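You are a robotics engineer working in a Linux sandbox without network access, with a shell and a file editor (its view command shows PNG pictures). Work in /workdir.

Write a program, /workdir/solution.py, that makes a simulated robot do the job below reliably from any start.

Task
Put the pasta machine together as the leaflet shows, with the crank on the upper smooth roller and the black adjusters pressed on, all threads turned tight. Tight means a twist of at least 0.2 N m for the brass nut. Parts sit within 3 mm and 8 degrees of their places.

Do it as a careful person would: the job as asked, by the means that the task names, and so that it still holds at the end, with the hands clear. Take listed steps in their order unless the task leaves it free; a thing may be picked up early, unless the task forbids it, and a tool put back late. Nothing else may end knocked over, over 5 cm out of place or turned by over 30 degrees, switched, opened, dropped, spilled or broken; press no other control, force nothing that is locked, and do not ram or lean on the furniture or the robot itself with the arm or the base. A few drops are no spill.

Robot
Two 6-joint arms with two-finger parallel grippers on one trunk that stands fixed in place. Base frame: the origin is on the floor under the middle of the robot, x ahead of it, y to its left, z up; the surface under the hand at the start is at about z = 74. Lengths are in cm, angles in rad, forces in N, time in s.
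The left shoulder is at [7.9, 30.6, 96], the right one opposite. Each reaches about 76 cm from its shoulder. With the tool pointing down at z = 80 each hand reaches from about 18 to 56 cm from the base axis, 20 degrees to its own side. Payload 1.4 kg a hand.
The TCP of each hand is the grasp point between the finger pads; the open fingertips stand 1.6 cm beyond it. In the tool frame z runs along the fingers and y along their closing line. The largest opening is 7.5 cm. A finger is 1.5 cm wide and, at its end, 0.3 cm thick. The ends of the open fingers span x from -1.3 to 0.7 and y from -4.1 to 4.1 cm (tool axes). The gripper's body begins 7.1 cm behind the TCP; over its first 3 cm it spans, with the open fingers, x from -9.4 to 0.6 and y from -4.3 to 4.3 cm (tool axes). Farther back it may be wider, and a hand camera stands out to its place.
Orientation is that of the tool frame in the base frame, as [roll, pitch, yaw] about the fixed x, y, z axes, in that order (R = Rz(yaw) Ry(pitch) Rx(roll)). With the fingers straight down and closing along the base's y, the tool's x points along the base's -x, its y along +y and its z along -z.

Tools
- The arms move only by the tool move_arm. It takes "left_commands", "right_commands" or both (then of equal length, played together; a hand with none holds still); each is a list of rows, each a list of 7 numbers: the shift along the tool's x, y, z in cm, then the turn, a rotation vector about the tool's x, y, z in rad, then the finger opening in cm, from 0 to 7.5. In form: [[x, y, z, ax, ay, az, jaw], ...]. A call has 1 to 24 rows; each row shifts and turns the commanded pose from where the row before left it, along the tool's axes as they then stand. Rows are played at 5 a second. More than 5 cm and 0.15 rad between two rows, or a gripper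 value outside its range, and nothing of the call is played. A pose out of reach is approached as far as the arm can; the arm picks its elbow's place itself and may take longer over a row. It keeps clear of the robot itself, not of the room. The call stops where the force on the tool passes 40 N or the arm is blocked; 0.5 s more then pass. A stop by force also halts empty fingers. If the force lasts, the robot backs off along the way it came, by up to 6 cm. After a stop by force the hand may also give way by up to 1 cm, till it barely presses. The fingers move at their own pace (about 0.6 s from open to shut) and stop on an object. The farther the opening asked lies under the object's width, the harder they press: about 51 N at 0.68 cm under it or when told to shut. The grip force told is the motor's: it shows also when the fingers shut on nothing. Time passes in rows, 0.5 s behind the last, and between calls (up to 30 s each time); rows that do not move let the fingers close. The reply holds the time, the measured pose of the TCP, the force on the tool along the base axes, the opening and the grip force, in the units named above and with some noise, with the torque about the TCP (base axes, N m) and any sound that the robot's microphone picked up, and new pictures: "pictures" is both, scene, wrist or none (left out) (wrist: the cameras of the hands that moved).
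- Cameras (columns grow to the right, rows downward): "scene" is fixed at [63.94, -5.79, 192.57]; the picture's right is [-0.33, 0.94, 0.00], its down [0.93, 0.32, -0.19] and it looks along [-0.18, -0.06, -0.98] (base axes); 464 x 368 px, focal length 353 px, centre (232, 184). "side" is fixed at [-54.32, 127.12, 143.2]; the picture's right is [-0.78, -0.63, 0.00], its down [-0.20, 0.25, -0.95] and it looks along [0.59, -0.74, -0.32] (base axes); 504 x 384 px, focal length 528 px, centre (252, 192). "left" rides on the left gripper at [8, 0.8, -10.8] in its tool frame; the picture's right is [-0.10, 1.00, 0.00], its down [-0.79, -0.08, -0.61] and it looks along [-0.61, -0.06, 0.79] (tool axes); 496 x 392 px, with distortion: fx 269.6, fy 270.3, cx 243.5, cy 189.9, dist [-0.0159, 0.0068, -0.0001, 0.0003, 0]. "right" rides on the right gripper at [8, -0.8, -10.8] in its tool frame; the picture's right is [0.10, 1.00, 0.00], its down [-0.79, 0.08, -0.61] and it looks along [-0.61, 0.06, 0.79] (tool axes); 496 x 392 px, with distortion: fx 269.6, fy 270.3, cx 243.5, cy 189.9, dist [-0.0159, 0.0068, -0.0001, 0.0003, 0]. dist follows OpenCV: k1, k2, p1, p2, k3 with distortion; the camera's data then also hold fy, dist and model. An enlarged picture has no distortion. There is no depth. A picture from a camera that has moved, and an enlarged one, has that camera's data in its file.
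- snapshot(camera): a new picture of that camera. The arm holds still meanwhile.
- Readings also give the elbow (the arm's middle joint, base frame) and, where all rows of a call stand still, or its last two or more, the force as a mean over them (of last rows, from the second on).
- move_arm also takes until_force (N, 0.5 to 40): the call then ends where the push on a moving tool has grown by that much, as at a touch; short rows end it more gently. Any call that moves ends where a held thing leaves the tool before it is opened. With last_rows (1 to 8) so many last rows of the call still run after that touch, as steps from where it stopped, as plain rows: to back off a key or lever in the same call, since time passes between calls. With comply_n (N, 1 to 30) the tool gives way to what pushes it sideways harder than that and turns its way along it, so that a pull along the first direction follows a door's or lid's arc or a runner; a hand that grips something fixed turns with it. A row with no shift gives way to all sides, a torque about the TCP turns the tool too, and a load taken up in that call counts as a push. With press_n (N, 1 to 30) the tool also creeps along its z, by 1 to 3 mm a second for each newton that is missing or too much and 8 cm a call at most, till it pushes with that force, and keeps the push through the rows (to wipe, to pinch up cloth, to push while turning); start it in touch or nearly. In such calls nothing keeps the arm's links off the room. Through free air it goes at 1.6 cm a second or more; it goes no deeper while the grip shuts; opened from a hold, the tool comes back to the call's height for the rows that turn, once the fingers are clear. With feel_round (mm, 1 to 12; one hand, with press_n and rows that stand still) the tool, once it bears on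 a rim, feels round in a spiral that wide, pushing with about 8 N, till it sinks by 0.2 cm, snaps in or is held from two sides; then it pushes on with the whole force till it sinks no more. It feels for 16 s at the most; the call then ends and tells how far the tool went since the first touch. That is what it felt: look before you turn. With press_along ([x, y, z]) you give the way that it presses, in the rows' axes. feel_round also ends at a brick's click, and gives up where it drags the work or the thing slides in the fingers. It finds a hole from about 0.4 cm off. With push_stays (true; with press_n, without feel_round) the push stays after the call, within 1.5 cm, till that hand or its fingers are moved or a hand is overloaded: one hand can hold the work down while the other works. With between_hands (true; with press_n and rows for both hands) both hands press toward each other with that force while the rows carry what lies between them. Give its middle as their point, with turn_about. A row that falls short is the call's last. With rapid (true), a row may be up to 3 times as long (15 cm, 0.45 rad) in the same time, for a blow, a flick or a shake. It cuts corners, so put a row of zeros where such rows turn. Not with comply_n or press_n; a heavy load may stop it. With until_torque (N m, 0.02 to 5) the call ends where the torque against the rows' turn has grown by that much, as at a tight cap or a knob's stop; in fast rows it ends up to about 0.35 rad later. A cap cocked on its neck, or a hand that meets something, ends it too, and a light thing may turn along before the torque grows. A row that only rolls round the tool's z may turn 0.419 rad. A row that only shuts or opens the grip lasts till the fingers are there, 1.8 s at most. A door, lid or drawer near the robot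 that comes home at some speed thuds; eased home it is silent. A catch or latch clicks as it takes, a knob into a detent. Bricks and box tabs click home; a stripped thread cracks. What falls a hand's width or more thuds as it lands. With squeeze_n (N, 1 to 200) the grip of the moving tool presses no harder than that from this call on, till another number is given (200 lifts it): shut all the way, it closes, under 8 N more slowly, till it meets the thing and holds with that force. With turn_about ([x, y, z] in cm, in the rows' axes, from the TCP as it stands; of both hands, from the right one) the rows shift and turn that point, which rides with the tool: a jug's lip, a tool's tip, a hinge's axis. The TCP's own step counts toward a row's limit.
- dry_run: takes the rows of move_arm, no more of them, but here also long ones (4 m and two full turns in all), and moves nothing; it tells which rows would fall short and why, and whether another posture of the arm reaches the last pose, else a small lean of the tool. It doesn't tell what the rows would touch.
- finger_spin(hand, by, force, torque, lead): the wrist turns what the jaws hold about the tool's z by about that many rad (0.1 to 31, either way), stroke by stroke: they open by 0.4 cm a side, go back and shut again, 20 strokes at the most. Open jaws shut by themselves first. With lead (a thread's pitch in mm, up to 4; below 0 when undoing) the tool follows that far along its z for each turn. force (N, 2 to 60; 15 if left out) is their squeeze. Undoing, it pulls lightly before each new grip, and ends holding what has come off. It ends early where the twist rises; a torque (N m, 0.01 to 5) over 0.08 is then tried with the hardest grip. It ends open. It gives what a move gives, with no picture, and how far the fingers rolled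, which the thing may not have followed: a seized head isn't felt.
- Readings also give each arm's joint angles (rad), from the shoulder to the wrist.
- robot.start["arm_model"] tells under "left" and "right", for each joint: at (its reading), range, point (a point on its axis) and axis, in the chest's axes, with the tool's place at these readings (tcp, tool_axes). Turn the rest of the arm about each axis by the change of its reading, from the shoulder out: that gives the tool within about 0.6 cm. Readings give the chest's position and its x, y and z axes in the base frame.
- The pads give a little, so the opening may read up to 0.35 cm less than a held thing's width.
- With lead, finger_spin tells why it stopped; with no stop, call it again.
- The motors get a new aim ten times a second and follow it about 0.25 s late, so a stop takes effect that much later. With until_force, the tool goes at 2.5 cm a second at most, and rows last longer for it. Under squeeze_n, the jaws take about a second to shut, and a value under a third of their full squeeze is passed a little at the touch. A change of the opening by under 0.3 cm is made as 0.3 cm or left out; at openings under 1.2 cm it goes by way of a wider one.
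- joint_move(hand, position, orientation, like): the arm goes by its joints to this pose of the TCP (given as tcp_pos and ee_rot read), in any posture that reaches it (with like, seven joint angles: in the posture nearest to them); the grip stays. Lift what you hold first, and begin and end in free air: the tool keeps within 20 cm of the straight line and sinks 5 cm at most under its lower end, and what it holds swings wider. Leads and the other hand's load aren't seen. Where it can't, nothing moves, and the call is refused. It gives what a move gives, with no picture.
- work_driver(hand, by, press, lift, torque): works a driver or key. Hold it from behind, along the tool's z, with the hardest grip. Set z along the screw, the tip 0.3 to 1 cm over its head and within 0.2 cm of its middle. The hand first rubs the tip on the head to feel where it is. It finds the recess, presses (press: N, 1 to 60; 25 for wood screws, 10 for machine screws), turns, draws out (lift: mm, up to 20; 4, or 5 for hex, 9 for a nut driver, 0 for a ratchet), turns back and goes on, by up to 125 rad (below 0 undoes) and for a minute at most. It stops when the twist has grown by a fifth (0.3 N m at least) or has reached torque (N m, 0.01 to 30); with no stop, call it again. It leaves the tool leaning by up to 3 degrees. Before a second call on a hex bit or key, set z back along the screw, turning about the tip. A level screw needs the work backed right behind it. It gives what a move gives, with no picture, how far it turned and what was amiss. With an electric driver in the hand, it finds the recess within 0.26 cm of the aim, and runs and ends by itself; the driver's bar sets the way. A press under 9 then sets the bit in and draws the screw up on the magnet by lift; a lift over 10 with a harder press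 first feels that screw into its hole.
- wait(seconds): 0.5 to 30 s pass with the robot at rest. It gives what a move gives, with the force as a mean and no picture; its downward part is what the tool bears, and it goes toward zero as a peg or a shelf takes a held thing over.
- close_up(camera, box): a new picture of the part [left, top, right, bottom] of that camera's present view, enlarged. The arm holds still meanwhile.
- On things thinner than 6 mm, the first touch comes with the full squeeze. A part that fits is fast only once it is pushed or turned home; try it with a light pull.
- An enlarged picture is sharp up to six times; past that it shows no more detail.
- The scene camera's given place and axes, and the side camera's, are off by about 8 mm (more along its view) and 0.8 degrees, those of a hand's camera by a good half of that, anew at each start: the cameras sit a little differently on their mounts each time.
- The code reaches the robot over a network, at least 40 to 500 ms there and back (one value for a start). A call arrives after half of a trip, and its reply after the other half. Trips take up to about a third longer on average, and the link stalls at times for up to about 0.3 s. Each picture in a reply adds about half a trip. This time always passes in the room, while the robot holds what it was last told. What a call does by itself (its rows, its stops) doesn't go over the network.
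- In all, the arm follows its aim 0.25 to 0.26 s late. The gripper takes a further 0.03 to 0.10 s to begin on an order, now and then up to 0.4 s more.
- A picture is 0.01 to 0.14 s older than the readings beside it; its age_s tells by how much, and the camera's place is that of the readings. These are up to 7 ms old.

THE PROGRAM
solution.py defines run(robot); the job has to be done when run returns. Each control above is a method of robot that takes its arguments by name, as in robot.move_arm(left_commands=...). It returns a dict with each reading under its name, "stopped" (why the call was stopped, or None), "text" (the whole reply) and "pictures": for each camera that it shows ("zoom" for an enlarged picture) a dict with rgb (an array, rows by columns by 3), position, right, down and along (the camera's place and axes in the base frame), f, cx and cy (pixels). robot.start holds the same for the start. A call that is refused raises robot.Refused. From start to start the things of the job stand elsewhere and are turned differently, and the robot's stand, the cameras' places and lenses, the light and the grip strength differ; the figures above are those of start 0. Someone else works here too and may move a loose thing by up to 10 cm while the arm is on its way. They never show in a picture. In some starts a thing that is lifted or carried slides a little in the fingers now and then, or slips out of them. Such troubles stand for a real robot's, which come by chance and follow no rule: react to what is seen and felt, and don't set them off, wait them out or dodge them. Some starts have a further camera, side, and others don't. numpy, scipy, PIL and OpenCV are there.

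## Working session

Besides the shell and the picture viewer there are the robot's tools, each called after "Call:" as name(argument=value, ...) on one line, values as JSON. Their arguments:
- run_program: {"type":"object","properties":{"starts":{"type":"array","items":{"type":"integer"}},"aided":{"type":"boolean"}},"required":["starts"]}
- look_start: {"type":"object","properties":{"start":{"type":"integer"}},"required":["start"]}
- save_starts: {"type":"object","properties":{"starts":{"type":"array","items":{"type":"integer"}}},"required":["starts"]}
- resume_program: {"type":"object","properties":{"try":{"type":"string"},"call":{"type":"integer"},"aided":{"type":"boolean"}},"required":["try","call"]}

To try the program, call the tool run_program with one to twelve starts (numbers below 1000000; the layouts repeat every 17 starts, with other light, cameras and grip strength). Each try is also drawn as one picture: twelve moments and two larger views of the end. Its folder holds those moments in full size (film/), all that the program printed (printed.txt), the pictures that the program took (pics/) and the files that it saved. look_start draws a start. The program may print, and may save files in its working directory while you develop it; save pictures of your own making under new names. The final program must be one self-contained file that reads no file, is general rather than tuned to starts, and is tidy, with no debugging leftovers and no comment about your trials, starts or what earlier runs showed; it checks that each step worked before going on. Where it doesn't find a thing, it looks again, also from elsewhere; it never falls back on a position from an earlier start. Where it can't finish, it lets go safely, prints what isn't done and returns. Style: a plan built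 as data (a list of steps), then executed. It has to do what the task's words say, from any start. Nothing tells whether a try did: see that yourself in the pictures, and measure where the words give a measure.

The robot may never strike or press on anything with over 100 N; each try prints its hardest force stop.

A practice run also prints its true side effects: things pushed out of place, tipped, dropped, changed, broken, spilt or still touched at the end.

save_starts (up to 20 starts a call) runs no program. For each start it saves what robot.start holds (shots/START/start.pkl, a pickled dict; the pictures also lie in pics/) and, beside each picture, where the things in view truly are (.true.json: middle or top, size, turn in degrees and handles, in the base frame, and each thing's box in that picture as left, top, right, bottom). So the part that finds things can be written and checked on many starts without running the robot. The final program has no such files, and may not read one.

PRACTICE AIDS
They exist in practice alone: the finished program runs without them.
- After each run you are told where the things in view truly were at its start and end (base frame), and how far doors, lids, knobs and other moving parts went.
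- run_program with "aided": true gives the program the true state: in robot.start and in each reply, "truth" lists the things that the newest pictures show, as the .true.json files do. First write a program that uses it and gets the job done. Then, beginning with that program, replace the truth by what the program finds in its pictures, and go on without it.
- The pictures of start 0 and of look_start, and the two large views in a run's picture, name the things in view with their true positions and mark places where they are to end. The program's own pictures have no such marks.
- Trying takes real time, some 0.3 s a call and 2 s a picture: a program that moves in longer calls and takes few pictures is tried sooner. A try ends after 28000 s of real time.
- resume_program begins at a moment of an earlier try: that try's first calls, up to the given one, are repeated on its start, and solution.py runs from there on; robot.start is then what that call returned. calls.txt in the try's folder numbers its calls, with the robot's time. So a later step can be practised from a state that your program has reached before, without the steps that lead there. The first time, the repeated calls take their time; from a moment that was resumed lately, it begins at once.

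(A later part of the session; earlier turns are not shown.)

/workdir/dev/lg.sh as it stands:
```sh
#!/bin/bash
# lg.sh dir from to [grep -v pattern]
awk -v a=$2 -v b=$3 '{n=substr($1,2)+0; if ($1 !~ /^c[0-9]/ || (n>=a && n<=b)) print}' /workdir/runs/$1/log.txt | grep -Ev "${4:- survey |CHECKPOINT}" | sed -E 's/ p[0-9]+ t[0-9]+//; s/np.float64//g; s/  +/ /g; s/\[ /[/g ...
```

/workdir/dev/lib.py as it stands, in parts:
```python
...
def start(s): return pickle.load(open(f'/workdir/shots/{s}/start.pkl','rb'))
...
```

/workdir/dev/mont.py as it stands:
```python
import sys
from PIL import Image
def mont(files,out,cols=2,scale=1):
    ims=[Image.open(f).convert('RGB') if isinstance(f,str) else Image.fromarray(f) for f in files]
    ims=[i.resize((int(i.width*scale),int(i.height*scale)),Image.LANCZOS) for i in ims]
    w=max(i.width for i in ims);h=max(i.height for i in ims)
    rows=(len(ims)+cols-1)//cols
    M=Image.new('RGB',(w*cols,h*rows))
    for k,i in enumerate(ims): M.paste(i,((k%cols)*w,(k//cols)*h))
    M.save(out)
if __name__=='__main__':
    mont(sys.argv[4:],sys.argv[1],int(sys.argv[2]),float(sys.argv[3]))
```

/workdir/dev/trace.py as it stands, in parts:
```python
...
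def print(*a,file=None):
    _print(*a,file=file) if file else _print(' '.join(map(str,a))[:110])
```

Call:
run_program(starts=[42,45,46,47,48,51])

```text
start 42: the program ran to its end; ended at 1121 s after 713 calls; force stops 0; side effects: none; picture: runs/039_start42/film.png
truly, at the start (base frame, cm): machine base middle [45.5, 7.8, 80.6], turned -90.0 degrees; smooth roller middle [34.8, 37.3, 76.6], turned -90.0 degrees; ribbed roller middle [41.3, 37.3, 76.6], turned -90.0 degrees; smooth roller middle [54.6, 39.8, 75.3], turned 100.0 degrees; ribbed roller middle [28.3, 37.3, 76.6], turned -90.0 degrees; slide block middle [29.7, -1.3, 75.0], turned 21.0 degrees; slide block middle [24.1, 24.8, 75.0], turned 1.0 degrees; side frame middle [57.2, -17.9, 79.9], turned -77.0 degrees; top bar middle [31.1, -12.8, 76.3], turned -89.0 degrees; slide block middle [54.1, 23.0, 75.0], turned 11.0 degrees; slide block middle [45.3, -10.7, 75.0], turned 152.0 degrees; side frame middle [58.8, -24.7, 79.9], turned -77.0 degrees; top bar middle [31.1, -18.8, 76.3], turned -89.0 degrees; gear guard middle [60.7, 6.8, 79.4], turned 23.0 degrees; crank handle middle [28.1, 14.2, 75.0], turned -86.0 degrees; brass nut middle [37.9, -28.2, 74.9], turned 164.0 degrees
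truly, at the end (base frame, cm): machine base middle [42.0, 6.1, 80.6], turned -95.0 degrees; smooth roller middle [45.3, 3.6, 79.5], turned -95.0 degrees; ribbed roller middle [38.4, 4.1, 82.1], turned -95.0 degrees; smooth roller middle [45.4, 3.6, 82.1], turned -95.0 degrees; ribbed roller middle [38.3, 4.1, 79.5], turned -95.0 degrees; slide block middle [46.1, 12.3, 83.6], turned 85.0 degrees; slide block middle [44.6, -4.3, 83.6], turned -95.0 degrees; side frame middle [41.1, -4.0, 80.3], turned -95.0 degrees; top bar middle [42.6, 12.6, 85.8], turned -95.0 degrees; slide block middle [39.1, 12.9, 83.6], turned 85.0 degrees; slide block middle [37.7, -3.7, 83.6], turned 85.0 degrees; side frame middle [42.6, 12.6, 80.3], turned 85.0 degrees; top bar middle [41.1, -4.0, 85.8], turned -95.0 degrees; gear guard middle [60.7, 6.8, 79.4], turned 23.0 degrees; crank handle middle [27.6, 6.9, 75.0], turned -87.0 degrees; brass nut middle [37.8, -27.4, 75.2], turned -178.0 degrees
fit the side frame at the crank end: no side frame is in sight
the lower smooth roller has left the fingers
fit the lower smooth roller: the smooth roller slipped out of the fingers
fit the upper smooth roller: no hand can get at the smooth roller
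fit the upper ribbed roller: the ribbed roller slipped out of the fingers
fit the top bar at the crank end: the top bar at the crank end does not go in
fit the brass nut at the guard end: the brass nut slipped out of the fingers
fit the brass nut at the guard end: the brass nut is not where it was
fit the brass nut at the guard end: the fingers missed the brass nut
fit the brass nut at the guard end: the brass nut is not where it was
fit the brass nut at the guard end: no brass nut is in sight
not done: fit the brass nut at the guard end; tighten the brass nut at the guard end; fit the brass nut at the

start 45: the program ran to its end; ended at 835 s after 422 calls; force stops 0; side effects: none; picture: runs/039_start45/film.png
truly, at the start (base frame, cm): machine base middle [49.9, -2.4, 80.6], turned 91.0 degrees; smooth roller middle [40.6, 27.3, 76.6], turned -89.0 degrees; ribbed roller middle [47.1, 27.4, 76.6], turned -89.0 degrees; smooth roller middle [60.7, 29.3, 75.5], turned 149.0 degrees; ribbed roller middle [34.1, 27.1, 76.6], turned -89.0 degrees; slide block middle [32.6, 2.2, 75.0], turned -62.0 degrees; slide block middle [46.8, -21.2, 75.0], turned 93.0 degrees; side frame middle [54.5, -28.7, 79.9], turned -91.0 degrees; top bar middle [41.8, -27.6, 75.8], turned 172.0 degrees; slide block middle [29.4, 27.7, 75.0], turned 158.0 degrees; slide block middle [39.1, 11.2, 75.0], turned 131.0 degrees; side frame middle [54.4, -35.7, 79.9], turned -91.0 degrees; top bar middle [51.6, -44.9, 75.1], turned 141.0 degrees; gear guard middle [65.8, 14.6, 79.4], turned 135.0 degrees; crank handle middle [35.4, -10.1, 75.0], turned -70.0 degrees; brass nut middle [65.4, -10.0, 74.9], turned -94.0 degrees
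truly, at the end (base frame, cm): machine base middle [43.8, -4.7, 80.6], turned 94.0 degrees; smooth roller middle [40.1, -2.6, 79.5], turned 94.0 degrees; ribbed roller middle [47.1, -2.2, 79.5], turned 94.0 degrees; smooth roller middle [40.0, -2.5, 82.1], turned 94.0 degrees; ribbed roller middle [47.1, -3.4, 82.1], turned -86.0 degrees; slide block middle [39.6, 5.1, 83.6], turned -87.0 degrees; slide block middle [40.7, -11.5, 83.6], turned 94.0 degrees; side frame middle [44.2, -11.2, 80.3], turned -86.0 degrees; top bar middle [41.8, -27.6, 75.8], turned 172.0 degrees; slide block middle [29.4, 27.7, 75.0], turned 158.0 degrees; slide block middle [47.7, -11.0, 83.7], turned -86.0 degrees; side frame middle [43.1, 5.4, 80.3], turned 94.0 degrees; top bar middle [51.6, -44.9, 75.1], turned 141.0 degrees; gear guard middle [65.8, 14.6, 79.4], turned 135.0 degrees; crank handle middle [41.3, -43.1, 75.0], turned -151.0 degrees; brass nut middle [65.4, -10.0, 74.9], turned -94.0 degrees
fit the front slide block at the crank end: no hand can get at the slide block
fit the front slide block at the crank end: no hand can get at the slide block
fit the front slide block at the crank end: no hand can get at the slide block
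fit the front slide block at the crank end: no hand can get at the slide block
fit the front slide block at the crank end: no hand can get at the slide block
not done: fit the front slide block at the crank end; fit the top bar at the guard end; fit the top bar at the

start 46: the program ran to its end; ended at 1457 s after 745 calls; force stops 0; side effects: none; picture: runs/039_start46/film.png
truly, at the start (base frame, cm): machine base middle [62.1, 6.4, 80.6], turned 72.0 degrees; smooth roller middle [46.5, 42.7, 76.6], turned -85.0 degrees; ribbed roller middle [53.0, 43.3, 76.6], turned -85.0 degrees; smooth roller middle [59.4, 43.8, 76.6], turned -85.0 degrees; ribbed roller middle [40.0, 42.2, 76.6], turned -85.0 degrees; slide block middle [34.4, 40.8, 75.0], turned 123.0 degrees; slide block middle [39.6, -0.9, 75.0], turned 174.0 degrees; side frame middle [58.4, -14.6, 79.9], turned -81.0 degrees; top bar middle [62.5, -16.9, 75.9], turned 98.0 degrees; slide block middle [34.6, 45.7, 75.0], turned 154.0 degrees; slide block middle [55.6, 23.7, 75.0], turned -176.0 degrees; side frame middle [59.5, -21.5, 79.9], turned -81.0 degrees; top bar middle [40.0, -15.9, 76.3], turned -61.0 degrees; gear guard middle [73.7, 34.7, 79.4], turned -73.0 degrees; crank handle middle [40.5, 8.1, 75.0], turned -122.0 degrees; brass nut middle [47.2, 21.7, 74.9], turned 149.0 degrees
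truly, at the end (base frame, cm): machine base middle [37.9, 6.2, 80.6], turned 81.0 degrees; smooth roller middle [34.8, 9.0, 79.5], turned 82.0 degrees; ribbed roller middle [41.7, 8.0, 79.5], turned 82.0 degrees; smooth roller middle [34.9, 9.1, 82.1], turned 82.0 degrees; ribbed roller middle [41.7, 8.0, 82.1], turned 82.0 degrees; slide block middle [36.0, 16.8, 83.6], turned 81.0 degrees; slide block middle [40.4, -0.7, 83.6], turned 81.0 degrees; side frame middle [39.4, 16.3, 80.3], turned -99.0 degrees; top bar middle [39.4, 16.3, 85.8], turned 82.0 degrees; slide block middle [42.9, 15.8, 83.6], turned 81.0 degrees; slide block middle [33.6, 0.3, 83.6], turned -99.0 degrees; side frame middle [37.0, -0.2, 80.3], turned -99.0 degrees; top bar middle [37.0, -0.2, 85.8], turned 82.0 degrees; gear guard middle [73.7, 34.7, 79.4], turned -73.0 degrees; crank handle middle [44.3, -39.0, 75.0], turned 120.0 degrees; brass nut middle [41.3, 2.0, 76.4], turned -65.0 degrees
fit the lower ribbed roller: the lower ribbed roller jams
fit the lower ribbed roller: the lower ribbed roller jams
fit the brass nut at the crank end: the brass nut at the crank end is not in its place
fit the brass nut at the crank end: no brass nut is in sight
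fit the brass nut at the crank end: no brass nut is in sight
fit the brass nut at the crank end: no brass nut is in sight
fit the brass nut at the crank end: no brass nut is in sight
not done: fit the brass nut at the crank end; tighten the brass nut at the crank end; fit the gear guard; fit

start 47: the program ran to its end; ended at 514 s after 280 calls; force stops 1, the hardest at 40 N; side effects: none; picture: runs/039_start47/film.png
truly, at the start (base frame, cm): machine base middle [54.6, 2.0, 80.6], turned -92.0 degrees; smooth roller middle [43.8, 32.3, 76.6], turned -90.0 degrees; ribbed roller middle [50.3, 32.3, 76.6], turned -90.0 degrees; smooth roller middle [56.8, 32.2, 76.6], turned -90.0 degrees; ribbed roller middle [37.3, 32.3, 76.6], turned -90.0 degrees; slide block middle [65.9, 9.2, 75.0], turned 172.0 degrees; slide block middle [70.5, 4.7, 75.0], turned -74.0 degrees; side frame middle [65.0, -22.4, 79.9], turned -73.0 degrees; top bar middle [46.1, -22.3, 76.3], turned -112.0 degrees; slide block middle [73.2, -5.1, 75.0], turned 149.0 degrees; slide block middle [67.8, -8.7, 75.0], turned 178.0 degrees; side frame middle [67.1, -29.1, 79.9], turned -73.0 degrees; top bar middle [36.0, -36.0, 75.1], turned 4.0 degrees; gear guard middle [68.3, 20.3, 79.4], turned 149.0 degrees; crank handle middle [39.6, 5.6, 75.0], turned -114.0 degrees; brass nut middle [49.9, -35.5, 74.9], turned -47.0 degrees
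truly, at the end (base frame, cm): machine base middle [45.0, 3.6, 80.6], turned -93.0 degrees; smooth roller middle [43.8, 32.3, 76.6], turned -90.0 degrees; ribbed roller middle [50.3, 32.3, 76.6], turned -90.0 degrees; smooth roller middle [56.8, 32.2, 76.6], turned -90.0 degrees; ribbed roller middle [37.3, 32.3, 76.6], turned -90.0 degrees; slide block middle [65.9, 9.2, 75.0], turned 172.0 degrees; slide block middle [70.5, 4.7, 75.0], turned -74.0 degrees; side frame middle [67.2, -2.0, 79.1], turned -55.0 degrees; top bar middle [46.1, -22.3, 76.3], turned -112.0 degrees; slide block middle [73.2, -5.1, 75.0], turned 149.0 degrees; slide block middle [67.8, -8.7, 75.0], turned 178.0 degrees; side frame middle [45.3, 10.1, 80.3], turned -93.0 degrees; top bar middle [36.0, -36.0, 75.1], turned 4.0 degrees; gear guard middle [68.3, 20.3, 79.4], turned 149.0 degrees; crank handle middle [46.2, -48.5, 75.0], turned 149.0 degrees; brass nut middle [49.9, -35.5, 74.9], turned -47.0 degrees
fit the side frame at the guard end: the side frame slipped out of the fingers
fit the side frame at the crank end: the machine is not where it was
fit the side frame at the crank end: the side frame is not where it was
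fit the side frame at the crank end: the side frame is not where it was
fit the side frame at the crank end: no side frame is in sight
fit the side frame at the crank end: no side frame is in sight
not done: fit the side frame at the crank end; fit the lower smooth roller; fit the lower ribbed roller; fit t

start 48: the program ran to its end; ended at 480 s after 242 calls; force stops 0; side effects: pm frame0 on the floor; pm frame1 on the floor; picture: runs/039_start48/film.png
truly, at the start (base frame, cm): machine base middle [55.4, 6.3, 80.6], turned -89.0 degrees; smooth roller middle [45.7, 34.1, 76.6], turned -74.0 degrees; ribbed roller middle [51.9, 35.9, 76.6], turned -74.0 degrees; smooth roller middle [68.4, 43.5, 75.3], turned -83.0 degrees; ribbed roller middle [39.5, 32.2, 76.6], turned -74.0 degrees; slide block middle [67.3, 0.7, 75.0], turned 104.0 degrees; slide block middle [38.5, -13.2, 75.0], turned 165.0 degrees; side frame middle [56.3, -24.2, 79.9], turned -69.0 degrees; top bar middle [38.4, -26.6, 76.1], turned -136.0 degrees; slide block middle [77.4, 28.9, 75.0], turned 139.0 degrees; slide block middle [34.2, -13.1, 75.0], turned -180.0 degrees; side frame middle [58.8, -30.7, 79.9], turned -69.0 degrees; top bar middle [39.2, -44.0, 75.1], turned -164.0 degrees; gear guard middle [70.5, 17.0, 79.4], turned -26.0 degrees; crank handle middle [42.4, -2.1, 75.0], turned -90.0 degrees; brass nut middle [71.1, -25.3, 74.9], turned -180.0 degrees
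truly, at the end (base frame, cm): machine base middle [42.7, 4.1, 80.6], turned -93.0 degrees; smooth roller middle [45.7, 34.1, 76.6], turned -74.0 degrees; ribbed roller middle [51.9, 35.9, 76.6], turned -74.0 degrees; smooth roller middle [68.4, 43.5, 75.3], turned -83.0 degrees; ribbed roller middle [39.5, 32.2, 76.6], turned -74.0 degrees; slide block middle [67.3, 0.7, 75.0], turned 104.0 degrees; slide block middle [38.5, -13.2, 75.0], turned 165.0 degrees; side frame middle [-2.3, 39.6, 0.7], turned -163.0 degrees; top bar middle [38.4, -26.6, 76.1], turned -136.0 degrees; slide block middle [77.4, 28.9, 75.0], turned 139.0 degrees; slide block middle [34.2, -13.1, 75.0], turned -180.0 degrees; side frame middle [34.5, 21.2, 0.7], turned 106.0 degrees; top bar middle [39.2, -44.0, 75.1], turned -164.0 degrees; gear guard middle [70.5, 17.0, 79.4], turned -26.0 degrees; crank handle middle [50.9, -46.9, 75.0], turned 118.0 degrees; brass nut middle [71.1, -25.3, 74.9], turned -180.0 degrees
the side frame at the guard end has left the fingers
fit the side frame at the guard end: the side frame at the guard end is not in its place
the side frame at the guard end has left the fingers
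fit the side frame at the guard end: the side frame at the guard end is not in its place
fit the side frame at the guard end: no side frame is in sight
fit the side frame at the guard end: no side frame is in sight
fit the side frame at the guard end: no side frame is in sight
not done: fit the side frame at the guard end; fit the side frame at the crank end; fit the lower smooth rolle

start 51: the program ran to its end; ended at 1652 s after 833 calls; force stops 0; side effects: pm guard on the floor; picture: runs/039_start51/film.png
truly, at the start (base frame, cm): machine base middle [49.6, -5.1, 80.6], turned -90.0 degrees; smooth roller middle [48.0, 25.2, 76.6], turned -105.0 degrees; ribbed roller middle [54.3, 23.5, 76.6], turned -105.0 degrees; smooth roller middle [67.7, 20.7, 75.5], turned 164.0 degrees; ribbed roller middle [41.8, 26.8, 76.6], turned -105.0 degrees; slide block middle [38.8, 10.0, 75.0], turned 142.0 degrees; slide block middle [30.7, -9.9, 75.0], turned -149.0 degrees; side frame middle [56.8, -37.5, 79.9], turned -85.0 degrees; top bar middle [40.2, -54.4, 75.1], turned -85.0 degrees; slide block middle [35.0, 0.9, 75.0], turned 29.0 degrees; slide block middle [66.0, -14.1, 75.0], turned 90.0 degrees; side frame middle [57.4, -44.5, 79.9], turned -85.0 degrees; top bar middle [61.0, -27.0, 75.1], turned -83.0 degrees; gear guard middle [62.2, -0.8, 79.4], turned 9.0 degrees; crank handle middle [35.6, -19.5, 75.0], turned -92.0 degrees; brass nut middle [36.1, -27.3, 74.9], turned 113.0 degrees
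truly, at the end (base frame, cm): machine base middle [42.2, -1.2, 80.6], turned -84.0 degrees; smooth roller middle [46.0, -3.1, 79.5], turned -84.0 degrees; ribbed roller middle [38.9, -3.9, 82.1], turned -84.0 degrees; smooth roller middle [45.9, -3.1, 82.1], turned -84.0 degrees; ribbed roller middle [39.0, -3.8, 79.5], turned -84.0 degrees; slide block middle [44.9, 5.6, 83.6], turned 97.0 degrees; slide block middle [39.8, -11.7, 83.6], turned 97.0 degrees; side frame middle [41.5, 5.2, 80.3], turned 96.0 degrees; top bar middle [43.4, -11.3, 85.8], turned -84.0 degrees; slide block middle [38.0, 4.8, 83.6], turned -84.0 degrees; slide block middle [46.8, -10.9, 83.6], turned 97.0 degrees; side frame middle [43.3, -11.3, 80.3], turned -83.0 degrees; top bar middle [41.4, 5.2, 85.8], turned -84.0 degrees; gear guard middle [27.7, 40.3, 1.6], turned 83.0 degrees; crank handle middle [35.6, -19.5, 75.0], turned -92.0 degrees; brass nut middle [41.4, 5.2, 86.9], turned 75.0 degrees
fit the gear guard: the machine is not where it was
the gear guard has left the fingers
fit the gear guard: the gear guard slipped out of the fingers
fit the gear guard: no gear guard is in sight
fit the gear guard: no gear guard is in sight
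fit the gear guard: no gear guard is in sight
not done: fit the gear guard; fit the adjuster at the guard end; press home the adjuster at the guard end; fit
```

```bash
cd /workdir; grep -E "TROUBLE|TEXT|stopped" runs/039_start48/log.txt | cut -c1-200; n=$(grep -m1 "stopped" runs/039_start48/log.txt | cut -d' ' -f1 | tr -d c); dev/lg.sh 039_start48 $((n-22)) $((n+3)) | cut -c1-150
```

```text
c122 p48 t272 TEXT ['stopped in row 19 (left hand): the held thing left the tool; the commanded pose is now the measured one'] None
c122 p48 t272 stopped left stopped in row 19 (left hand): the held thing left the tool; the commanded pose is now the measured one
c123 p48 t274 TEXT ['heard: thud, thud'] 'thud, thud'
c134 p53 t289 TROUBLE the side frame at the guard end is not in its place 
c179 p71 t385 TEXT ['heard: thud', 'stopped in row 16 (left hand): the held thing left the tool; the commanded pose is now the measured one'] 'thud'
c179 p71 t385 stopped left stopped in row 16 (left hand): the held thing left the tool; the commanded pose is now the measured one
c180 p71 t387 TEXT ['heard: thud'] 'thud'
c191 p76 t402 TROUBLE the side frame at the guard end is not in its place 
c207 p89 t412 TROUBLE no side frame is in sight 
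c223 p102 t436 TROUBLE no side frame is in sight 
c239 p115 t459 TROUBLE no side frame is in sight 
c105 held side frame support .96 seen 131 [-.01 -.07 .02] [-1.04 1.49 -.68] width 1.39
c108 held side frame support .91 seen 133 [-.04 .06 .02] [-.02 -.09 -.27] width 1.39
c110 put side frame [.32 .38 .51]
c116 thing side frame score .83 [-.33 -.85 -.14] turn 1.9 [34.95 24.95 78.93]
c116 pick left side frame off .90 1.9 room 2.95 margin .57
c121 held side frame support .86 seen 218 [-.24 -.03 .25] [-.14 -1.01 -.1] width 1.39
c122 TEXT ['stopped in row 19 (left hand): the held thing left the tool; the commanded pose is now the measured one'] None
c122 stopped left stopped in row 19 (left hand): the held thing left the tool; the commanded pose is now the measured one
c123 TEXT ['heard: thud, thud'] 'thud, thud'
```

View /workdir/runs/039_start48/film.png

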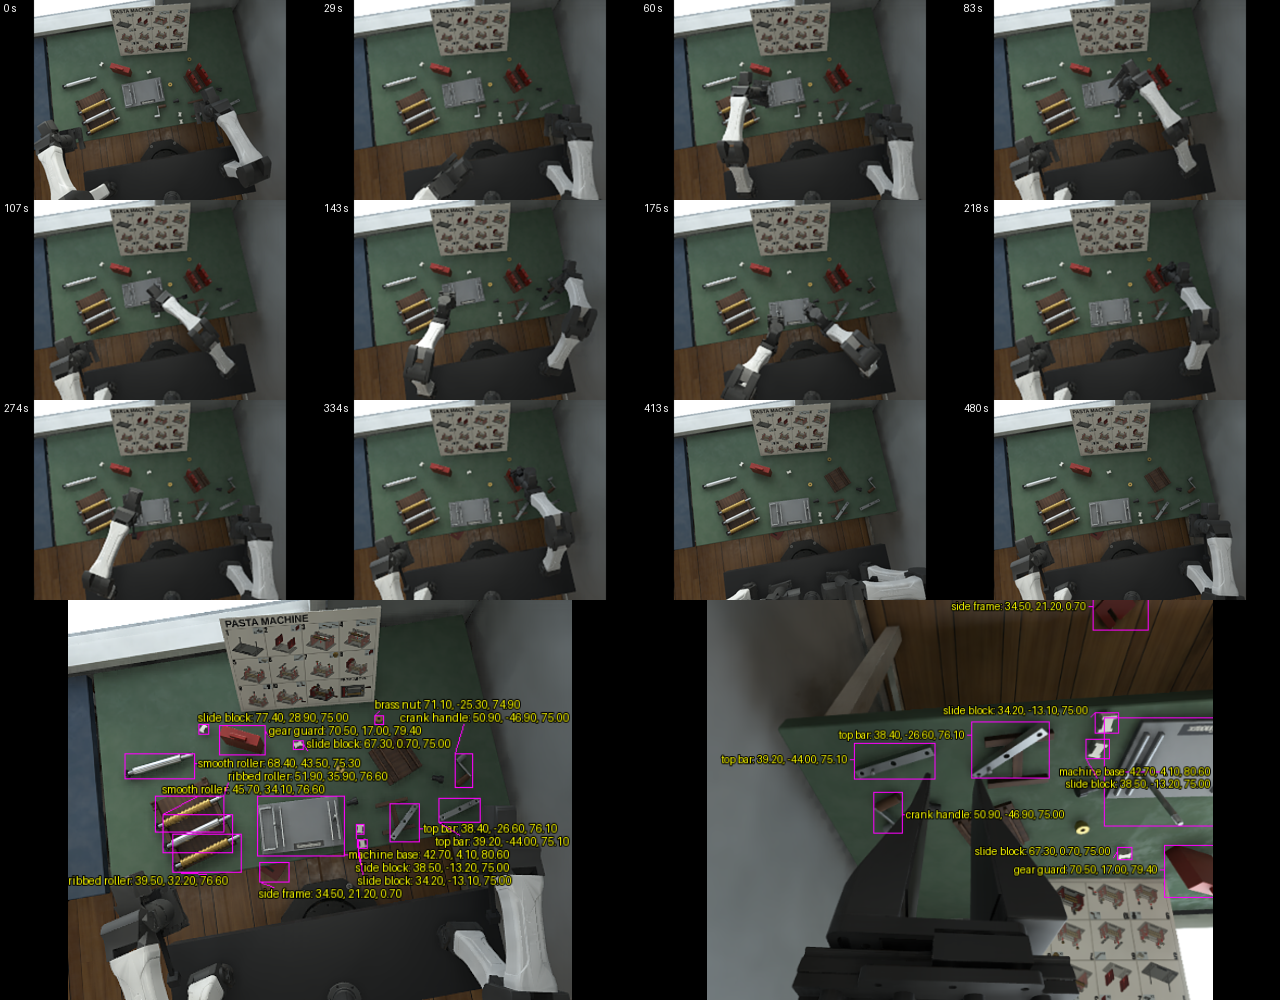

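```bash
cd /workdir/runs; ls 039_start48 | grep -v state | head -20; sed -n 120,124p 039_start48/calls.txt | cut -c1-400; for s in 42 45 46 47 51; do echo == $s; grep -E "TROUBLE|TEXT" 039_start$s/log.txt | cut -c1-170; done
```

```text
calls.txt
film
film.png
log.txt
ov
pics
printed.txt
rec.pkl
solution.py
view_150.pkl
view_17.pkl
view_207.pkl
view_223.pkl
view_239.pkl
view_95.pkl
120 266.0 s move_arm
121 266.3 s close_up
122 271.8 s move_arm
123 273.6 s wait
124 274.9 s move_arm
== 42
c125 p51 t213 TROUBLE no side frame is in sight 
c179 p71 t296 TEXT ['stopped in row 4 (left hand): the held thing left the tool; the commanded pose is now the measured one'] None
c180 p71 t298 TROUBLE the smooth roller slipped out of the fingers 
c243 p96 t402 TROUBLE no hand can get at the smooth roller 
c303 p119 t499 TEXT ['stopped in row 8 (left hand): the held thing left the tool; the commanded pose is now the measured one'] None
c304 p119 t501 TROUBLE the ribbed roller slipped out of the fingers 
c558 p182 t922 TROUBLE the top bar at the crank end does not go in 
c622 p206 t1021 TEXT ['stopped in row 7 (left hand): the held thing left the tool; the commanded pose is now the measured one'] None
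c623 p206 t1023 TROUBLE the brass nut slipped out of the fingers 
c644 p221 t1048 TROUBLE the brass nut is not where it was 
c673 p236 t1086 TROUBLE the fingers missed the brass nut 
c693 p251 t1102 TROUBLE the brass nut is not where it was 
c710 p265 t1110 TROUBLE no brass nut is in sight 
== 45
c287 p89 t623 TEXT ["right hand out of reach, approached as far as the arm can: row 12 (row 12: the arm would meet the robot's body; short by 0.4 cm and 0.017 rad)"] None
c351 p103 t756 TROUBLE no hand can get at the slide block 
c368 p117 t766 TROUBLE no hand can get at the slide block 
c385 p131 t784 TROUBLE no hand can get at the slide block 
c402 p145 t800 TROUBLE no hand can get at the slide block 
c419 p159 t818 TROUBLE no hand can get at the slide block 
== 46
c281 p83 t591 TROUBLE the lower ribbed roller jams 
c309 p100 t638 TROUBLE the lower ribbed roller jams 
c671 p189 t1381 TROUBLE the brass nut at the crank end is not in its place 
c689 p204 t1391 TROUBLE no brass nut is in sight 
c707 p219 t1407 TROUBLE no brass nut is in sight 
c725 p234 t1426 TROUBLE no brass nut is in sight 
c743 p249 t1443 TROUBLE no brass nut is in sight 
== 47
c130 p48 t244 TEXT ['stopped in row 7 (left hand): the held thing left the tool; the commanded pose is now the measured one'] None
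c131 p48 t246 TROUBLE the side frame slipped out of the fingers 
c189 p69 t339 TEXT ['right hand out of reach, approached as far as the arm can: row 1 (row 1: the arm is stretched; short by 1.1 cm and 0.017 rad)'] None
c191 p71 t339 TROUBLE the machine is not where it was 
c194 p71 t343 TEXT ['right hand out of reach, approached as far as the arm can: row 1 (row 1: the arm is stretched; short by 4.3 cm and 0.052 rad)'] None
c210 p84 t357 TEXT ['right hand out of reach, approached as far as the arm can: row 3 (row 3: the arm is stretched; short by 2.5 cm and 0.052 rad)'] None
c212 p85 t359 TEXT ['right hand out of reach, approached as far as the arm can: row 5 (row 5: the arm is stretched; short by 4.6 cm and 0.07 rad)'] None
c214 p85 t365 TEXT ['right hand out of reach, approached as far as the arm can: row 4 (row 4: the arm is stretched; short by 1.2 cm and 0.017 rad)'] None
c221 p85 t387 TEXT ['right hand out of reach, approached as far as the arm can: row 3 (row 3: the arm is stretched; short by 4.5 cm and 0.087 rad)'] None
c222 p85 t389 TEXT ['right hand out of reach, approached as far as the arm can: row 1 (row 1: the arm is stretched; short by 2.3 cm and 0.035 rad)'] None
c223 p86 t389 TROUBLE the side frame is not where it was 
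c226 p86 t426 TEXT ['right hand out of reach, approached as far as the arm can: row 5 (row 5: the arm is stretched; short by 3.5 cm and 0.07 rad)'] None
c241 p98 t439 TEXT ['right hand out of reach, approached as far as the arm can: row 1 (row 1: the arm is stretched; short by 3.9 cm and 0.07 rad)'] None
c243 p99 t440 TROUBLE the side frame is not where it was 
c246 p99 t476 TEXT ['right hand out of reach, approached as far as the arm can: row 2 (row 2: the arm is stretched; short by 4.7 cm and 0.087 rad)'] None
c259 p111 t479 TROUBLE no side frame is in sight 
c261 p111 t489 TEXT ['stopped in row 6 (right hand): the force on the tool passed its limit at 40 N (the readings are from after the stop); the commanded pose is now the 
c278 p123 t500 TROUBLE no side frame is in sight 
== 51
c758 p182 t1567 TROUBLE the machine is not where it was 
c778 p197 t1594 TEXT ['heard: thud', 'stopped in row 15 (left hand): the held thing left the tool; the commanded pose is now the measured one'] 'thud'
c779 p197 t1596 TEXT ['heard: thud'] 'thud'
c779 p197 t1596 TROUBLE the gear guard slipped out of the fingers 
c797 p211 t1606 TROUBLE no gear guard is in sight 
c814 p225 t1624 TROUBLE no gear guard is in sight 
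c831 p239 t1640 TROUBLE no gear guard is in sight 
```

```bash
cd /workdir; cat > solution.py <<'EOF'
def run(robot):
    print({k: v for k, v in robot.start.items() if k.startswith("left") or k == "time"})
    robot.snapshot(camera="left"); robot.snapshot(camera="scene")
EOF
dev/lg.sh 039_start42 168 181 | cut -c1-140;dev/lg.sh 039_start42 296 304 | cut -c1-140; dev/lg.sh 039_start42 612 623 | cut -c1-140;  dev/lg.sh 039_start47 122 131 | cut -c1-140; dev/lg.sh 039_start51 745 779 | cut -c1-140
```

```text
c169 measure side frame support .71 seen 208 [.02 -0. -.13] [.37 1.6 .44]
c169 STEP fit the lower smooth roller
c172 thing smooth roller score .92 [-.19 -.13 .6] turn .3 [35.19 36.86 76.48]
c172 pick left smooth roller off .65 .3 room 1.05 margin .25
c178 held smooth roller support .80 seen 186 [.02 0. -.03] [0. -.06 .15] width 2.55
c179 TEXT ['stopped in row 4 (left hand): the held thing left the tool; the commanded pose is now the measured one'] None
c179 stopped left stopped in row 4 (left hand): the held thing left the tool; the commanded pose is now the measured one
c180 TROUBLE the smooth roller slipped out of the fingers 
c296 measure smooth roller support .70 seen 173 [-.01 -.02 -.11] [-0. -.27 .49]
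c296 STEP fit the upper ribbed roller
c298 thing ribbed roller score .79 [-.15 .01 .45] turn .9 [41.69 36.78 76.48]
c298 pick left ribbed roller off .47 .9 room 1.14 margin .39
c303 TEXT ['stopped in row 8 (left hand): the held thing left the tool; the commanded pose is now the measured one'] None
c303 stopped left stopped in row 8 (left hand): the held thing left the tool; the commanded pose is now the measured one
c304 TROUBLE the ribbed roller slipped out of the fingers 
c616 thing brass nut score .91 [.47 .38 .01] turn 1.4 [31.4 23.21 74.94]
c616 pick left brass nut off .63 1.4 room .54 margin .84
c622 TEXT ['stopped in row 7 (left hand): the held thing left the tool; the commanded pose is now the measured one'] None
c622 stopped left stopped in row 7 (left hand): the held thing left the tool; the commanded pose is now the measured one
c623 TROUBLE the brass nut slipped out of the fingers 
c126 thing side frame score .83 [-.24 -.18 -.31] turn 1.8 [40.86 19.14 78.78]
c126 pick left side frame off .48 1.8 room 2.95 margin .95
c130 TEXT ['stopped in row 7 (left hand): the held thing left the tool; the commanded pose is now the measured one'] None
c130 stopped left stopped in row 7 (left hand): the held thing left the tool; the commanded pose is now the measured one
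c131 TROUBLE the side frame slipped out of the fingers 
c745 measure brass nut support .90 seen 166 [-.01 -.02 .04] [.28 -.3 0.]
c745 STEP fit the gear guard
c748 thing gear guard score .88 [.29 -.03 -.02] turn .7 [61.54 -1.83 79.5]
c748 pick left gear guard off .30 .7 room .76 margin .34
c754 held gear guard support .94 seen 238 [-.2 -.01 .06] [.51 -.24 .31] width 4.95
c757 sight left support .00 seen 0 strain .0 [-0. 0. -0.] [0. 0. 0.]
c757 sight left support .00 seen 0 strain .0 [-0. 0. 0.] [0. 0. 0.]
c758 sight left support .00 seen 0 strain .0 [0. 0. 0.] [0. 0. 0.]
c758 sight left support .00 seen 0 strain .0 [0. -0. 0.] [0. 0. 0.]
c758 TROUBLE the machine is not where it was 
c775 sight None support .80 seen 940 strain 14.2 [.02 -.14 .08] [-.08 .03 .03]
c775 STEP fit the gear guard
c776 held gear guard support .91 seen 240 [.06 .01 -.05] [.09 -.51 .07] width 4.95
c778 TEXT ['heard: thud', 'stopped in row 15 (left hand): the held thing left the tool; the commanded pose is now the measured one'] 'thud'
c778 stopped left stopped in row 15 (left hand): the held thing left the tool; the commanded pose is now the measured one
c779 TEXT ['heard: thud'] 'thud'
c779 TROUBLE the gear guard slipped out of the fingers 
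```

Call:
resume_program(try="039_start48", call=122)

```text
start 48: the program ran to its end; ended at 273 s after 2 calls; force stops 0; side effects: pm frame1 on the floor; picture: runs/040_start48/film.png
truly, at the start (base frame, cm): machine base middle [55.4, 6.3, 80.6], turned -89.0 degrees; smooth roller middle [45.7, 34.1, 76.6], turned -74.0 degrees; ribbed roller middle [51.9, 35.9, 76.6], turned -74.0 degrees; smooth roller middle [68.4, 43.5, 75.3], turned -83.0 degrees; ribbed roller middle [39.5, 32.2, 76.6], turned -74.0 degrees; slide block middle [67.3, 0.7, 75.0], turned 104.0 degrees; slide block middle [38.5, -13.2, 75.0], turned 165.0 degrees; side frame middle [56.3, -24.2, 79.9], turned -69.0 degrees; top bar middle [38.4, -26.6, 76.1], turned -136.0 degrees; slide block middle [77.4, 28.9, 75.0], turned 139.0 degrees; slide block middle [34.2, -13.1, 75.0], turned -180.0 degrees; side frame middle [58.8, -30.7, 79.9], turned -69.0 degrees; top bar middle [39.2, -44.0, 75.1], turned -164.0 degrees; gear guard middle [70.5, 17.0, 79.4], turned -26.0 degrees; crank handle middle [42.4, -2.1, 75.0], turned -90.0 degrees; brass nut middle [71.1, -25.3, 74.9], turned -180.0 degrees
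truly, at the end (base frame, cm): machine base middle [42.7, 4.1, 80.6], turned -93.0 degrees; smooth roller middle [45.7, 34.1, 76.6], turned -74.0 degrees; ribbed roller middle [51.9, 35.9, 76.6], turned -74.0 degrees; smooth roller middle [68.4, 43.5, 75.3], turned -83.0 degrees; ribbed roller middle [39.5, 32.2, 76.6], turned -74.0 degrees; slide block middle [67.3, 0.7, 75.0], turned 104.0 degrees; slide block middle [38.5, -13.2, 75.0], turned 165.0 degrees; side frame middle [56.3, -24.3, 79.9], turned -68.0 degrees; top bar middle [38.4, -26.6, 76.1], turned -136.0 degrees; slide block middle [77.4, 28.9, 75.0], turned 139.0 degrees; slide block middle [34.2, -13.1, 75.0], turned -180.0 degrees; side frame middle [34.5, 21.2, 0.7], turned 106.0 degrees; top bar middle [39.2, -44.0, 75.1], turned -164.0 degrees; gear guard middle [70.5, 17.0, 79.4], turned -26.0 degrees; crank handle middle [50.9, -46.9, 75.0], turned 118.0 degrees; brass nut middle [71.1, -25.3, 74.9], turned -180.0 degrees
{'time': 271.8, 'left_tcp_pos': [43.44, 10.44, 97.72], 'left_ee_rot': [3.104, 0.405, 3.065], 'left_wrist_force': [1.0, -1.0, 1.1], 'left_mean force': [1.77, -1.02, -0.64], 'left_moment': [0.0, 0.04, -0.02], 'left_grip_width': 0.0, 'left_finger_force': 37.0, 'left_joint angles': [0.52, 0.408, 0.0, 1.346, 1.035, 1.775, 0.415], 'left_elbow': [16.79, 23.82, 120.2], "left joints allow a turn about the tool's z of": [2.618, -1.571]}
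```

```bash
cd /workdir/runs; ls 040_start48/pics 040_start48/film | head -30; cd ../dev; python3 - <<'EOF'
from lib import *
fs=sorted(glob.glob('/workdir/runs/040_start48/pics/*.png'))[-2:]+['/workdir/runs/039_start48/ov/'+f for f in sorted(os.listdir('/workdir/runs/039_start48/ov')) if f.endswith('jpg') and f[:4] in('0116','0121')]
print(fs); mont('/tmp/m.png',2,1,fs) if False else os.system('python3 mont.py /tmp/m.png 4 0.8 '+' '.join('"%s"'%f for f in fs))
EOF
```

```text
040_start48/film:
00_0s.png
01_29s.png
02_45s.png
03_66s.png
04_83s.png
05_102s.png
06_114s.png
07_143s.png
08_175s.png
09_218s.png
10_246s.png
11_273s.png

040_start48/pics:
152_left.json
152_left.png
153_scene.json
153_scene.png
['/workdir/runs/040_start48/pics/152_left.png', '/workdir/runs/040_start48/pics/153_scene.png', '/workdir/runs/039_start48/ov/0116_side_frame.jpg', '/workdir/runs/039_start48/ov/0121_held.jpg']
```

View /tmp/m.png

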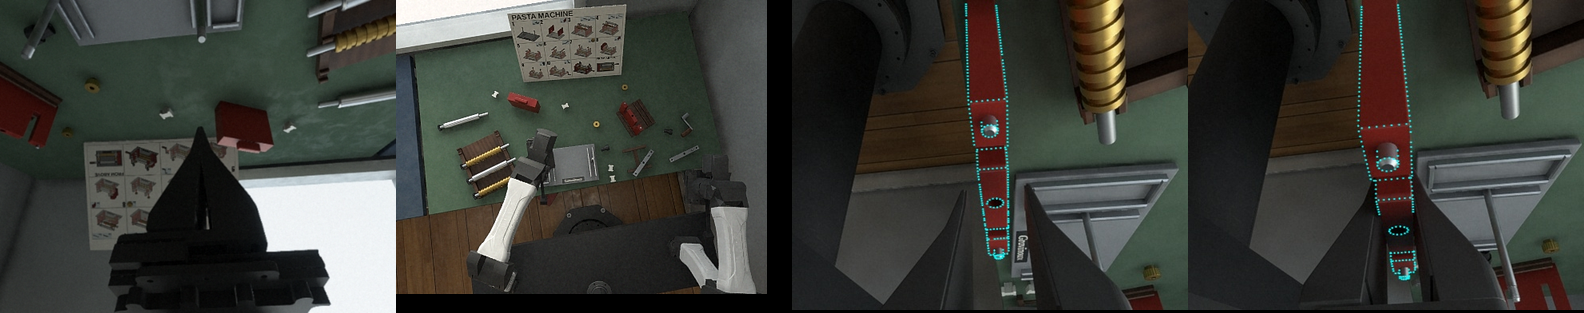

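```bash
cd /workdir; grep -E "survey (ribbed|slide)" runs/039_start45/log.txt | head -4 | cut -c1-220;  grep -E "ribbed" runs/039_start45/log.txt | grep -v survey| cut -c1-130 | tail -12; echo; dev/lg.sh 039_start46 268 282 "sight|survey|CHECK" | cut -c1-130; echo;  dev/lg.sh 039_start46 640 672 "survey|CHECK" | cut -c1-130 | tail -42
```

```text
c18 p14 t10 survey ribbed roller [([46.0, 26.9, 76.1], -88, np.float64(0.72)), ([33.0, 26.5, 76.2], -88, np.float64(0.69))]
c18 p14 t10 survey slide block [([46.2, -22.0, 75.0], 93, np.float64(0.87)), ([31.6, 1.3, 75.0], 117, np.float64(0.84)), ([38.1, 10.5, 75.0], 131, np.float64(0.79))]
c96 p45 t179 survey ribbed roller [([46.6, 28.1, 75.8], -88, np.float64(0.73)), ([33.6, 27.4, 75.7], -89, np.float64(0.61))]
c96 p45 t179 survey slide block [([46.5, -20.8, 74.6], 94, np.float64(0.88)), ([32.1, 2.5, 74.6], 118, np.float64(0.83)), ([38.6, 11.6, 74.6], 127, np.float64(0.79)), ([77.1, -23.6, 74.6], 1, np.float64(0.49))]
c241 p77 t518 thing ribbed roller score 0.85 [-0.15 -0.27  0.15] turn 176.7 [32.91 27.61 76.74]
c241 p77 t518 pick left ribbed roller off 1.79 176.7 room -26.92 margin -1.86
c244 p78 t527 thing ribbed roller score 0.85 [ 0.13  1.06 -0.27] turn 176.4 [33.04 28.68 76.47]
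c244 p78 t527 pick left ribbed roller off 2.14 176.4 room -26.74 margin -1.80
c247 p79 t537 thing ribbed roller score 0.83 [-0.19 -0.25  0.14] turn 175.8 [32.85 28.42 76.61]
c247 p79 t537 pick left ribbed roller off 1.78 175.8 room -27.02 margin -1.85
c250 p80 t546 thing ribbed roller score 0.80 [0.16 0.24 0.  ] turn 0.4 [33.02 28.66 76.62]
c250 p80 t546 pick left ribbed roller off 0.29 0.4 room 1.07 margin 0.48
c255 p81 t556 held ribbed roller support 0.88 seen 169 [0.2  0.04 0.11] [-0.13  2.37 -0.07] width 2.55
c257 p82 t563 held ribbed roller support 0.85 seen 170 [ 0.01 -0.01 -0.01] [0.03 0.13 0.02] width 2.55
c259 p83 t565 held ribbed roller support 0.85 seen 171 [ 0.    0.   -0.01] [-0.    0.03  0.01] width 2.55
c266 p84 t579 measure ribbed roller support 0.86 seen 143 [-0.01 -0.01  0.23] [ 0.   -0.68 -0.03]

c268 move [6.6 4.9] [.05 .17 0.] .0 -> [-.09 -.06 5.68] [-.85 .61 -.15] [-1.2, 1.3, 2.5]
c269 held ribbed roller support .79 seen 166 [.18 .01 -.09] [.05 -1.43 .06] width 2.53
c269 in touch [.12 -.05 5.69] [-.83 2.01 -.49]
c270 move 7.300000000000001 [.04 .26 0.] .0 -> [-.11 .26 7.3] [.01 .34 -.22] [-.3, .3, -4.3]
c271 move [6.6 4.9] [.04 .26 0.] .0 -> [-.09 -.09 5.76] [-.76 .55 .14] [.3, 1.8, .3]
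c272 held ribbed roller support .82 seen 159 [.04 0. -.01] [.06 -1.26 .1] width 2.53
c272 in touch [-.05 -.09 5.76] [-.78 1.78 -.22]
c273 move 7.300000000000001 [-.09 .28 0.] .0 -> [-.15 .25 7.15] [-.11 .38 .11] [.2, .5, -4.3]
c274 move [6.6 4.9] [-.09 .28 0.] .0 -> [-.24 -.04 5.66] [-.93 .23 -.17] [.0, 1.7, 2.4]
c275 move 7.300000000000001 [.26 .24 0.] .0 -> [.19 .1 7.59] [-.12 .15 .04] [-.7, .4, -4.9]
c276 move [6.6 4.9] [.26 .24 0.] .0 -> [.12 -.03 5.59] [-.96 .1 -.06] [-1.0, -.5, .4]
c277 move 2.0861555871651767 [.06 -.01 0.] .0 -> [-.13 -.06 4.14] [-.52 .97 1.61] [-3.4, 3.0, 12.3]
c278 move .6395723575415175 [.06 -.01 0.] .0 -> [-.15 -.05 4.13] [-.81 1.13 1.6] [-6.2, 2.2, 21.6]
c279 move 1.6395723575415175 [-.08 -.03 0.] .0 -> [-.17 0. 4.12] [-.75 1.13 1.55] [-4.3, 3.7, 12.9]
c281 move 8.700000000000001 [-.07 -.02 0.] .0 -> [.02 .16 8.52] [.49 .08 .21] [-.5, .4, -4.9]
c281 TROUBLE the lower ribbed roller jams 

c640 drive 1.12 h .03 .29 .048 [-.9, -1.8, -.1] 50.1 2.38 [-.1 -.06 .04]
c641 drive 1.24 h .02 .39 .049 [-1.8, -1.2, -.2] 49.9 2.38 [-.08 -.06 .06]
c641 tight .39 .04
c645 sight right support .82 seen 828 strain 2.3 [-.17 -.04 .03] [.16 -.09 -.47]
c646 measure brass nut support .90 seen 165 [0. .02 .02] [-.36 .21 0.]
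c646 STEP fit the brass nut at the crank end
c650 thing brass nut score .66 [-.07 -.25 .09] turn .2 [35.17 -12.19 75.23]
c650 pick left brass nut off .27 .2 room .65 margin .32
c655 held brass nut support .64 seen 152 [-.05 -.06 -.09] [-.09 1.44 .01] width 2.34
c658 sight left support .82 seen 321 strain 2.4 [-.1 .05 -.01] [.04 .02 .16]
c658 held brass nut support .73 seen 118 [0. -.01 -.01] [.01 -.13 .01] width 2.34
c658 approach room [.72 .92] [.47 .45] [.21 -.29 2.63] [-.75 -.17 -.02]
c659 move 1.95 [0. 0. 0.] .0 -> [.14 .25 1.48] [1.11 -.26 .39] [1.1, -.6, .1]
c660 move [-.15] [0. 0. 0.] .0 -> [.15 .39 .85] [1.15 -.08 -.11] [1.8, -.7, 13.1]
c661 move -.5299999999999999 [.07 .2 0.] .0 -> [.17 .38 .88] [.13 .05 -.09] [2.1, .1, 14.6]
c665 measure brass nut support .20 seen 167 [-0. 0. 1.22] [-.03 -.06 0.]
c667 sight left support .78 seen 1039 strain 8.0 [.01 -.06 .03] [-.07 -.25 .28]
c668 measure brass nut support .31 seen 180 [-0. .01 .59] [-.18 0. 0.]
c670 sight left support .71 seen 474 strain 2.0 [-.05 -.06 -.01] [-.02 .05 -.01]
c671 measure brass nut support .15 seen 165 [-0. 0. .55] [-.08 -.01 0.]
c671 TROUBLE the brass nut at the crank end is not in its place 
```

```bash
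cd /workdir; grep -E "approach room|pick .*ribbed" runs/039_start46/log.txt | sed -n 3,12p | cut -c1-150; grep -E "nut" runs/039_start46/log.txt | grep -E "put|pick|thing|held" | head -12 | cut -c1-140; cd runs/039_start46/ov; python3 ../../../dev/mont.py /tmp/m.png 3 0.9 0650_brass_nut.jpg 0655_held.jpg 0658_held.jpg 0658_machine.jpg 0665_measure.jpg ../../039_start45/ov/0241_ribbed_roller.jpg
```

```text
c239 p75 t502 approach room [2.03 2.95] [0.95 0.91] [-0.34 -0.13  7.79] [-0.37  0.27 -0.46]
c251 p77 t529 pick left ribbed roller off 0.70 0.6 room 1.26 margin 0.60
c261 p79 t549 approach room [2.25 2.95] [0.89 0.89] [-0.    0.28  7.22] [ 0.48 -0.01  0.  ]
c303 p100 t624 approach room [0.71 2.95] [0.76 0.55] [-0.03 -0.26  7.54] [-0.36 -0.24 -2.  ]
c331 p117 t668 approach room [0.07 2.95] [0.32 0.11] [0.36 0.51 7.42] [1.26 6.77 5.11]
c356 p123 t722 approach room [0.83 2.95] [0.93 0.79] [-0.22 -0.41  5.45] [-1.13  0.58 -0.19]
c367 p125 t747 pick left ribbed roller off 0.49 0.6 room 0.98 margin 0.90
c375 p127 t766 approach room [0.69 2.79] [0.55 0.42] [-0.21  0.23  5.1 ] [-0.16 -0.54 -0.31]
c394 p131 t802 approach room [0.1  0.92] [0.92 0.85] [-0.15 -0.05  3.5 ] [-0.56  0.15 -0.19]
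c411 p135 t835 approach room [0.41 1.11] [0.83 0.75] [ 0.06 -0.02  3.32] [ 0.3  -0.05  0.19]
c82 p34 t178 thing brass nut score 0.89 [-0.14  0.1  -0.14] turn 0.1 [46.97 20.46 74.88]
c82 p34 t178 pick left brass nut off 0.22 0.1 room 0.64 margin 1.17
c87 p35 t187 held brass nut support 0.81 seen 159 [-0.02 -0.03  0.  ] [0.19 0.13 0.06] width 2.36
c89 p36 t192 held brass nut support 0.78 seen 160 [-0.02 -0.01  0.01] [ 0.09  0.17 -0.  ] width 2.36
c91 p36 t196 put brass nut [ 0.06 -0.27  0.53]
c97 p37 t212 thing brass nut score 0.87 [-0.3  -0.07 -0.16] turn 0.8 [43.84 -5.63 74.86]
c97 p37 t212 pick right brass nut off 0.34 0.8 room 0.62 margin 1.24
c102 p38 t222 held brass nut support 0.80 seen 176 [ 0.2  -0.13  0.18] [ 0.4  -0.45  0.23] width 2.32
c104 p39 t228 held brass nut support 0.75 seen 175 [-0.01 -0.    0.01] [ 0.03  0.28 -0.01] width 2.32
c106 p39 t233 put brass nut [-0.2  -0.01 -0.39]
c520 p159 t1064 thing brass nut score 0.90 [-0.48 -0.54 -0.13] turn 0.0 [ 54.3  -41.94  75.01]
c520 p159 t1064 pick right brass nut off 0.73 0.0 room 0.43 margin 0.33
```

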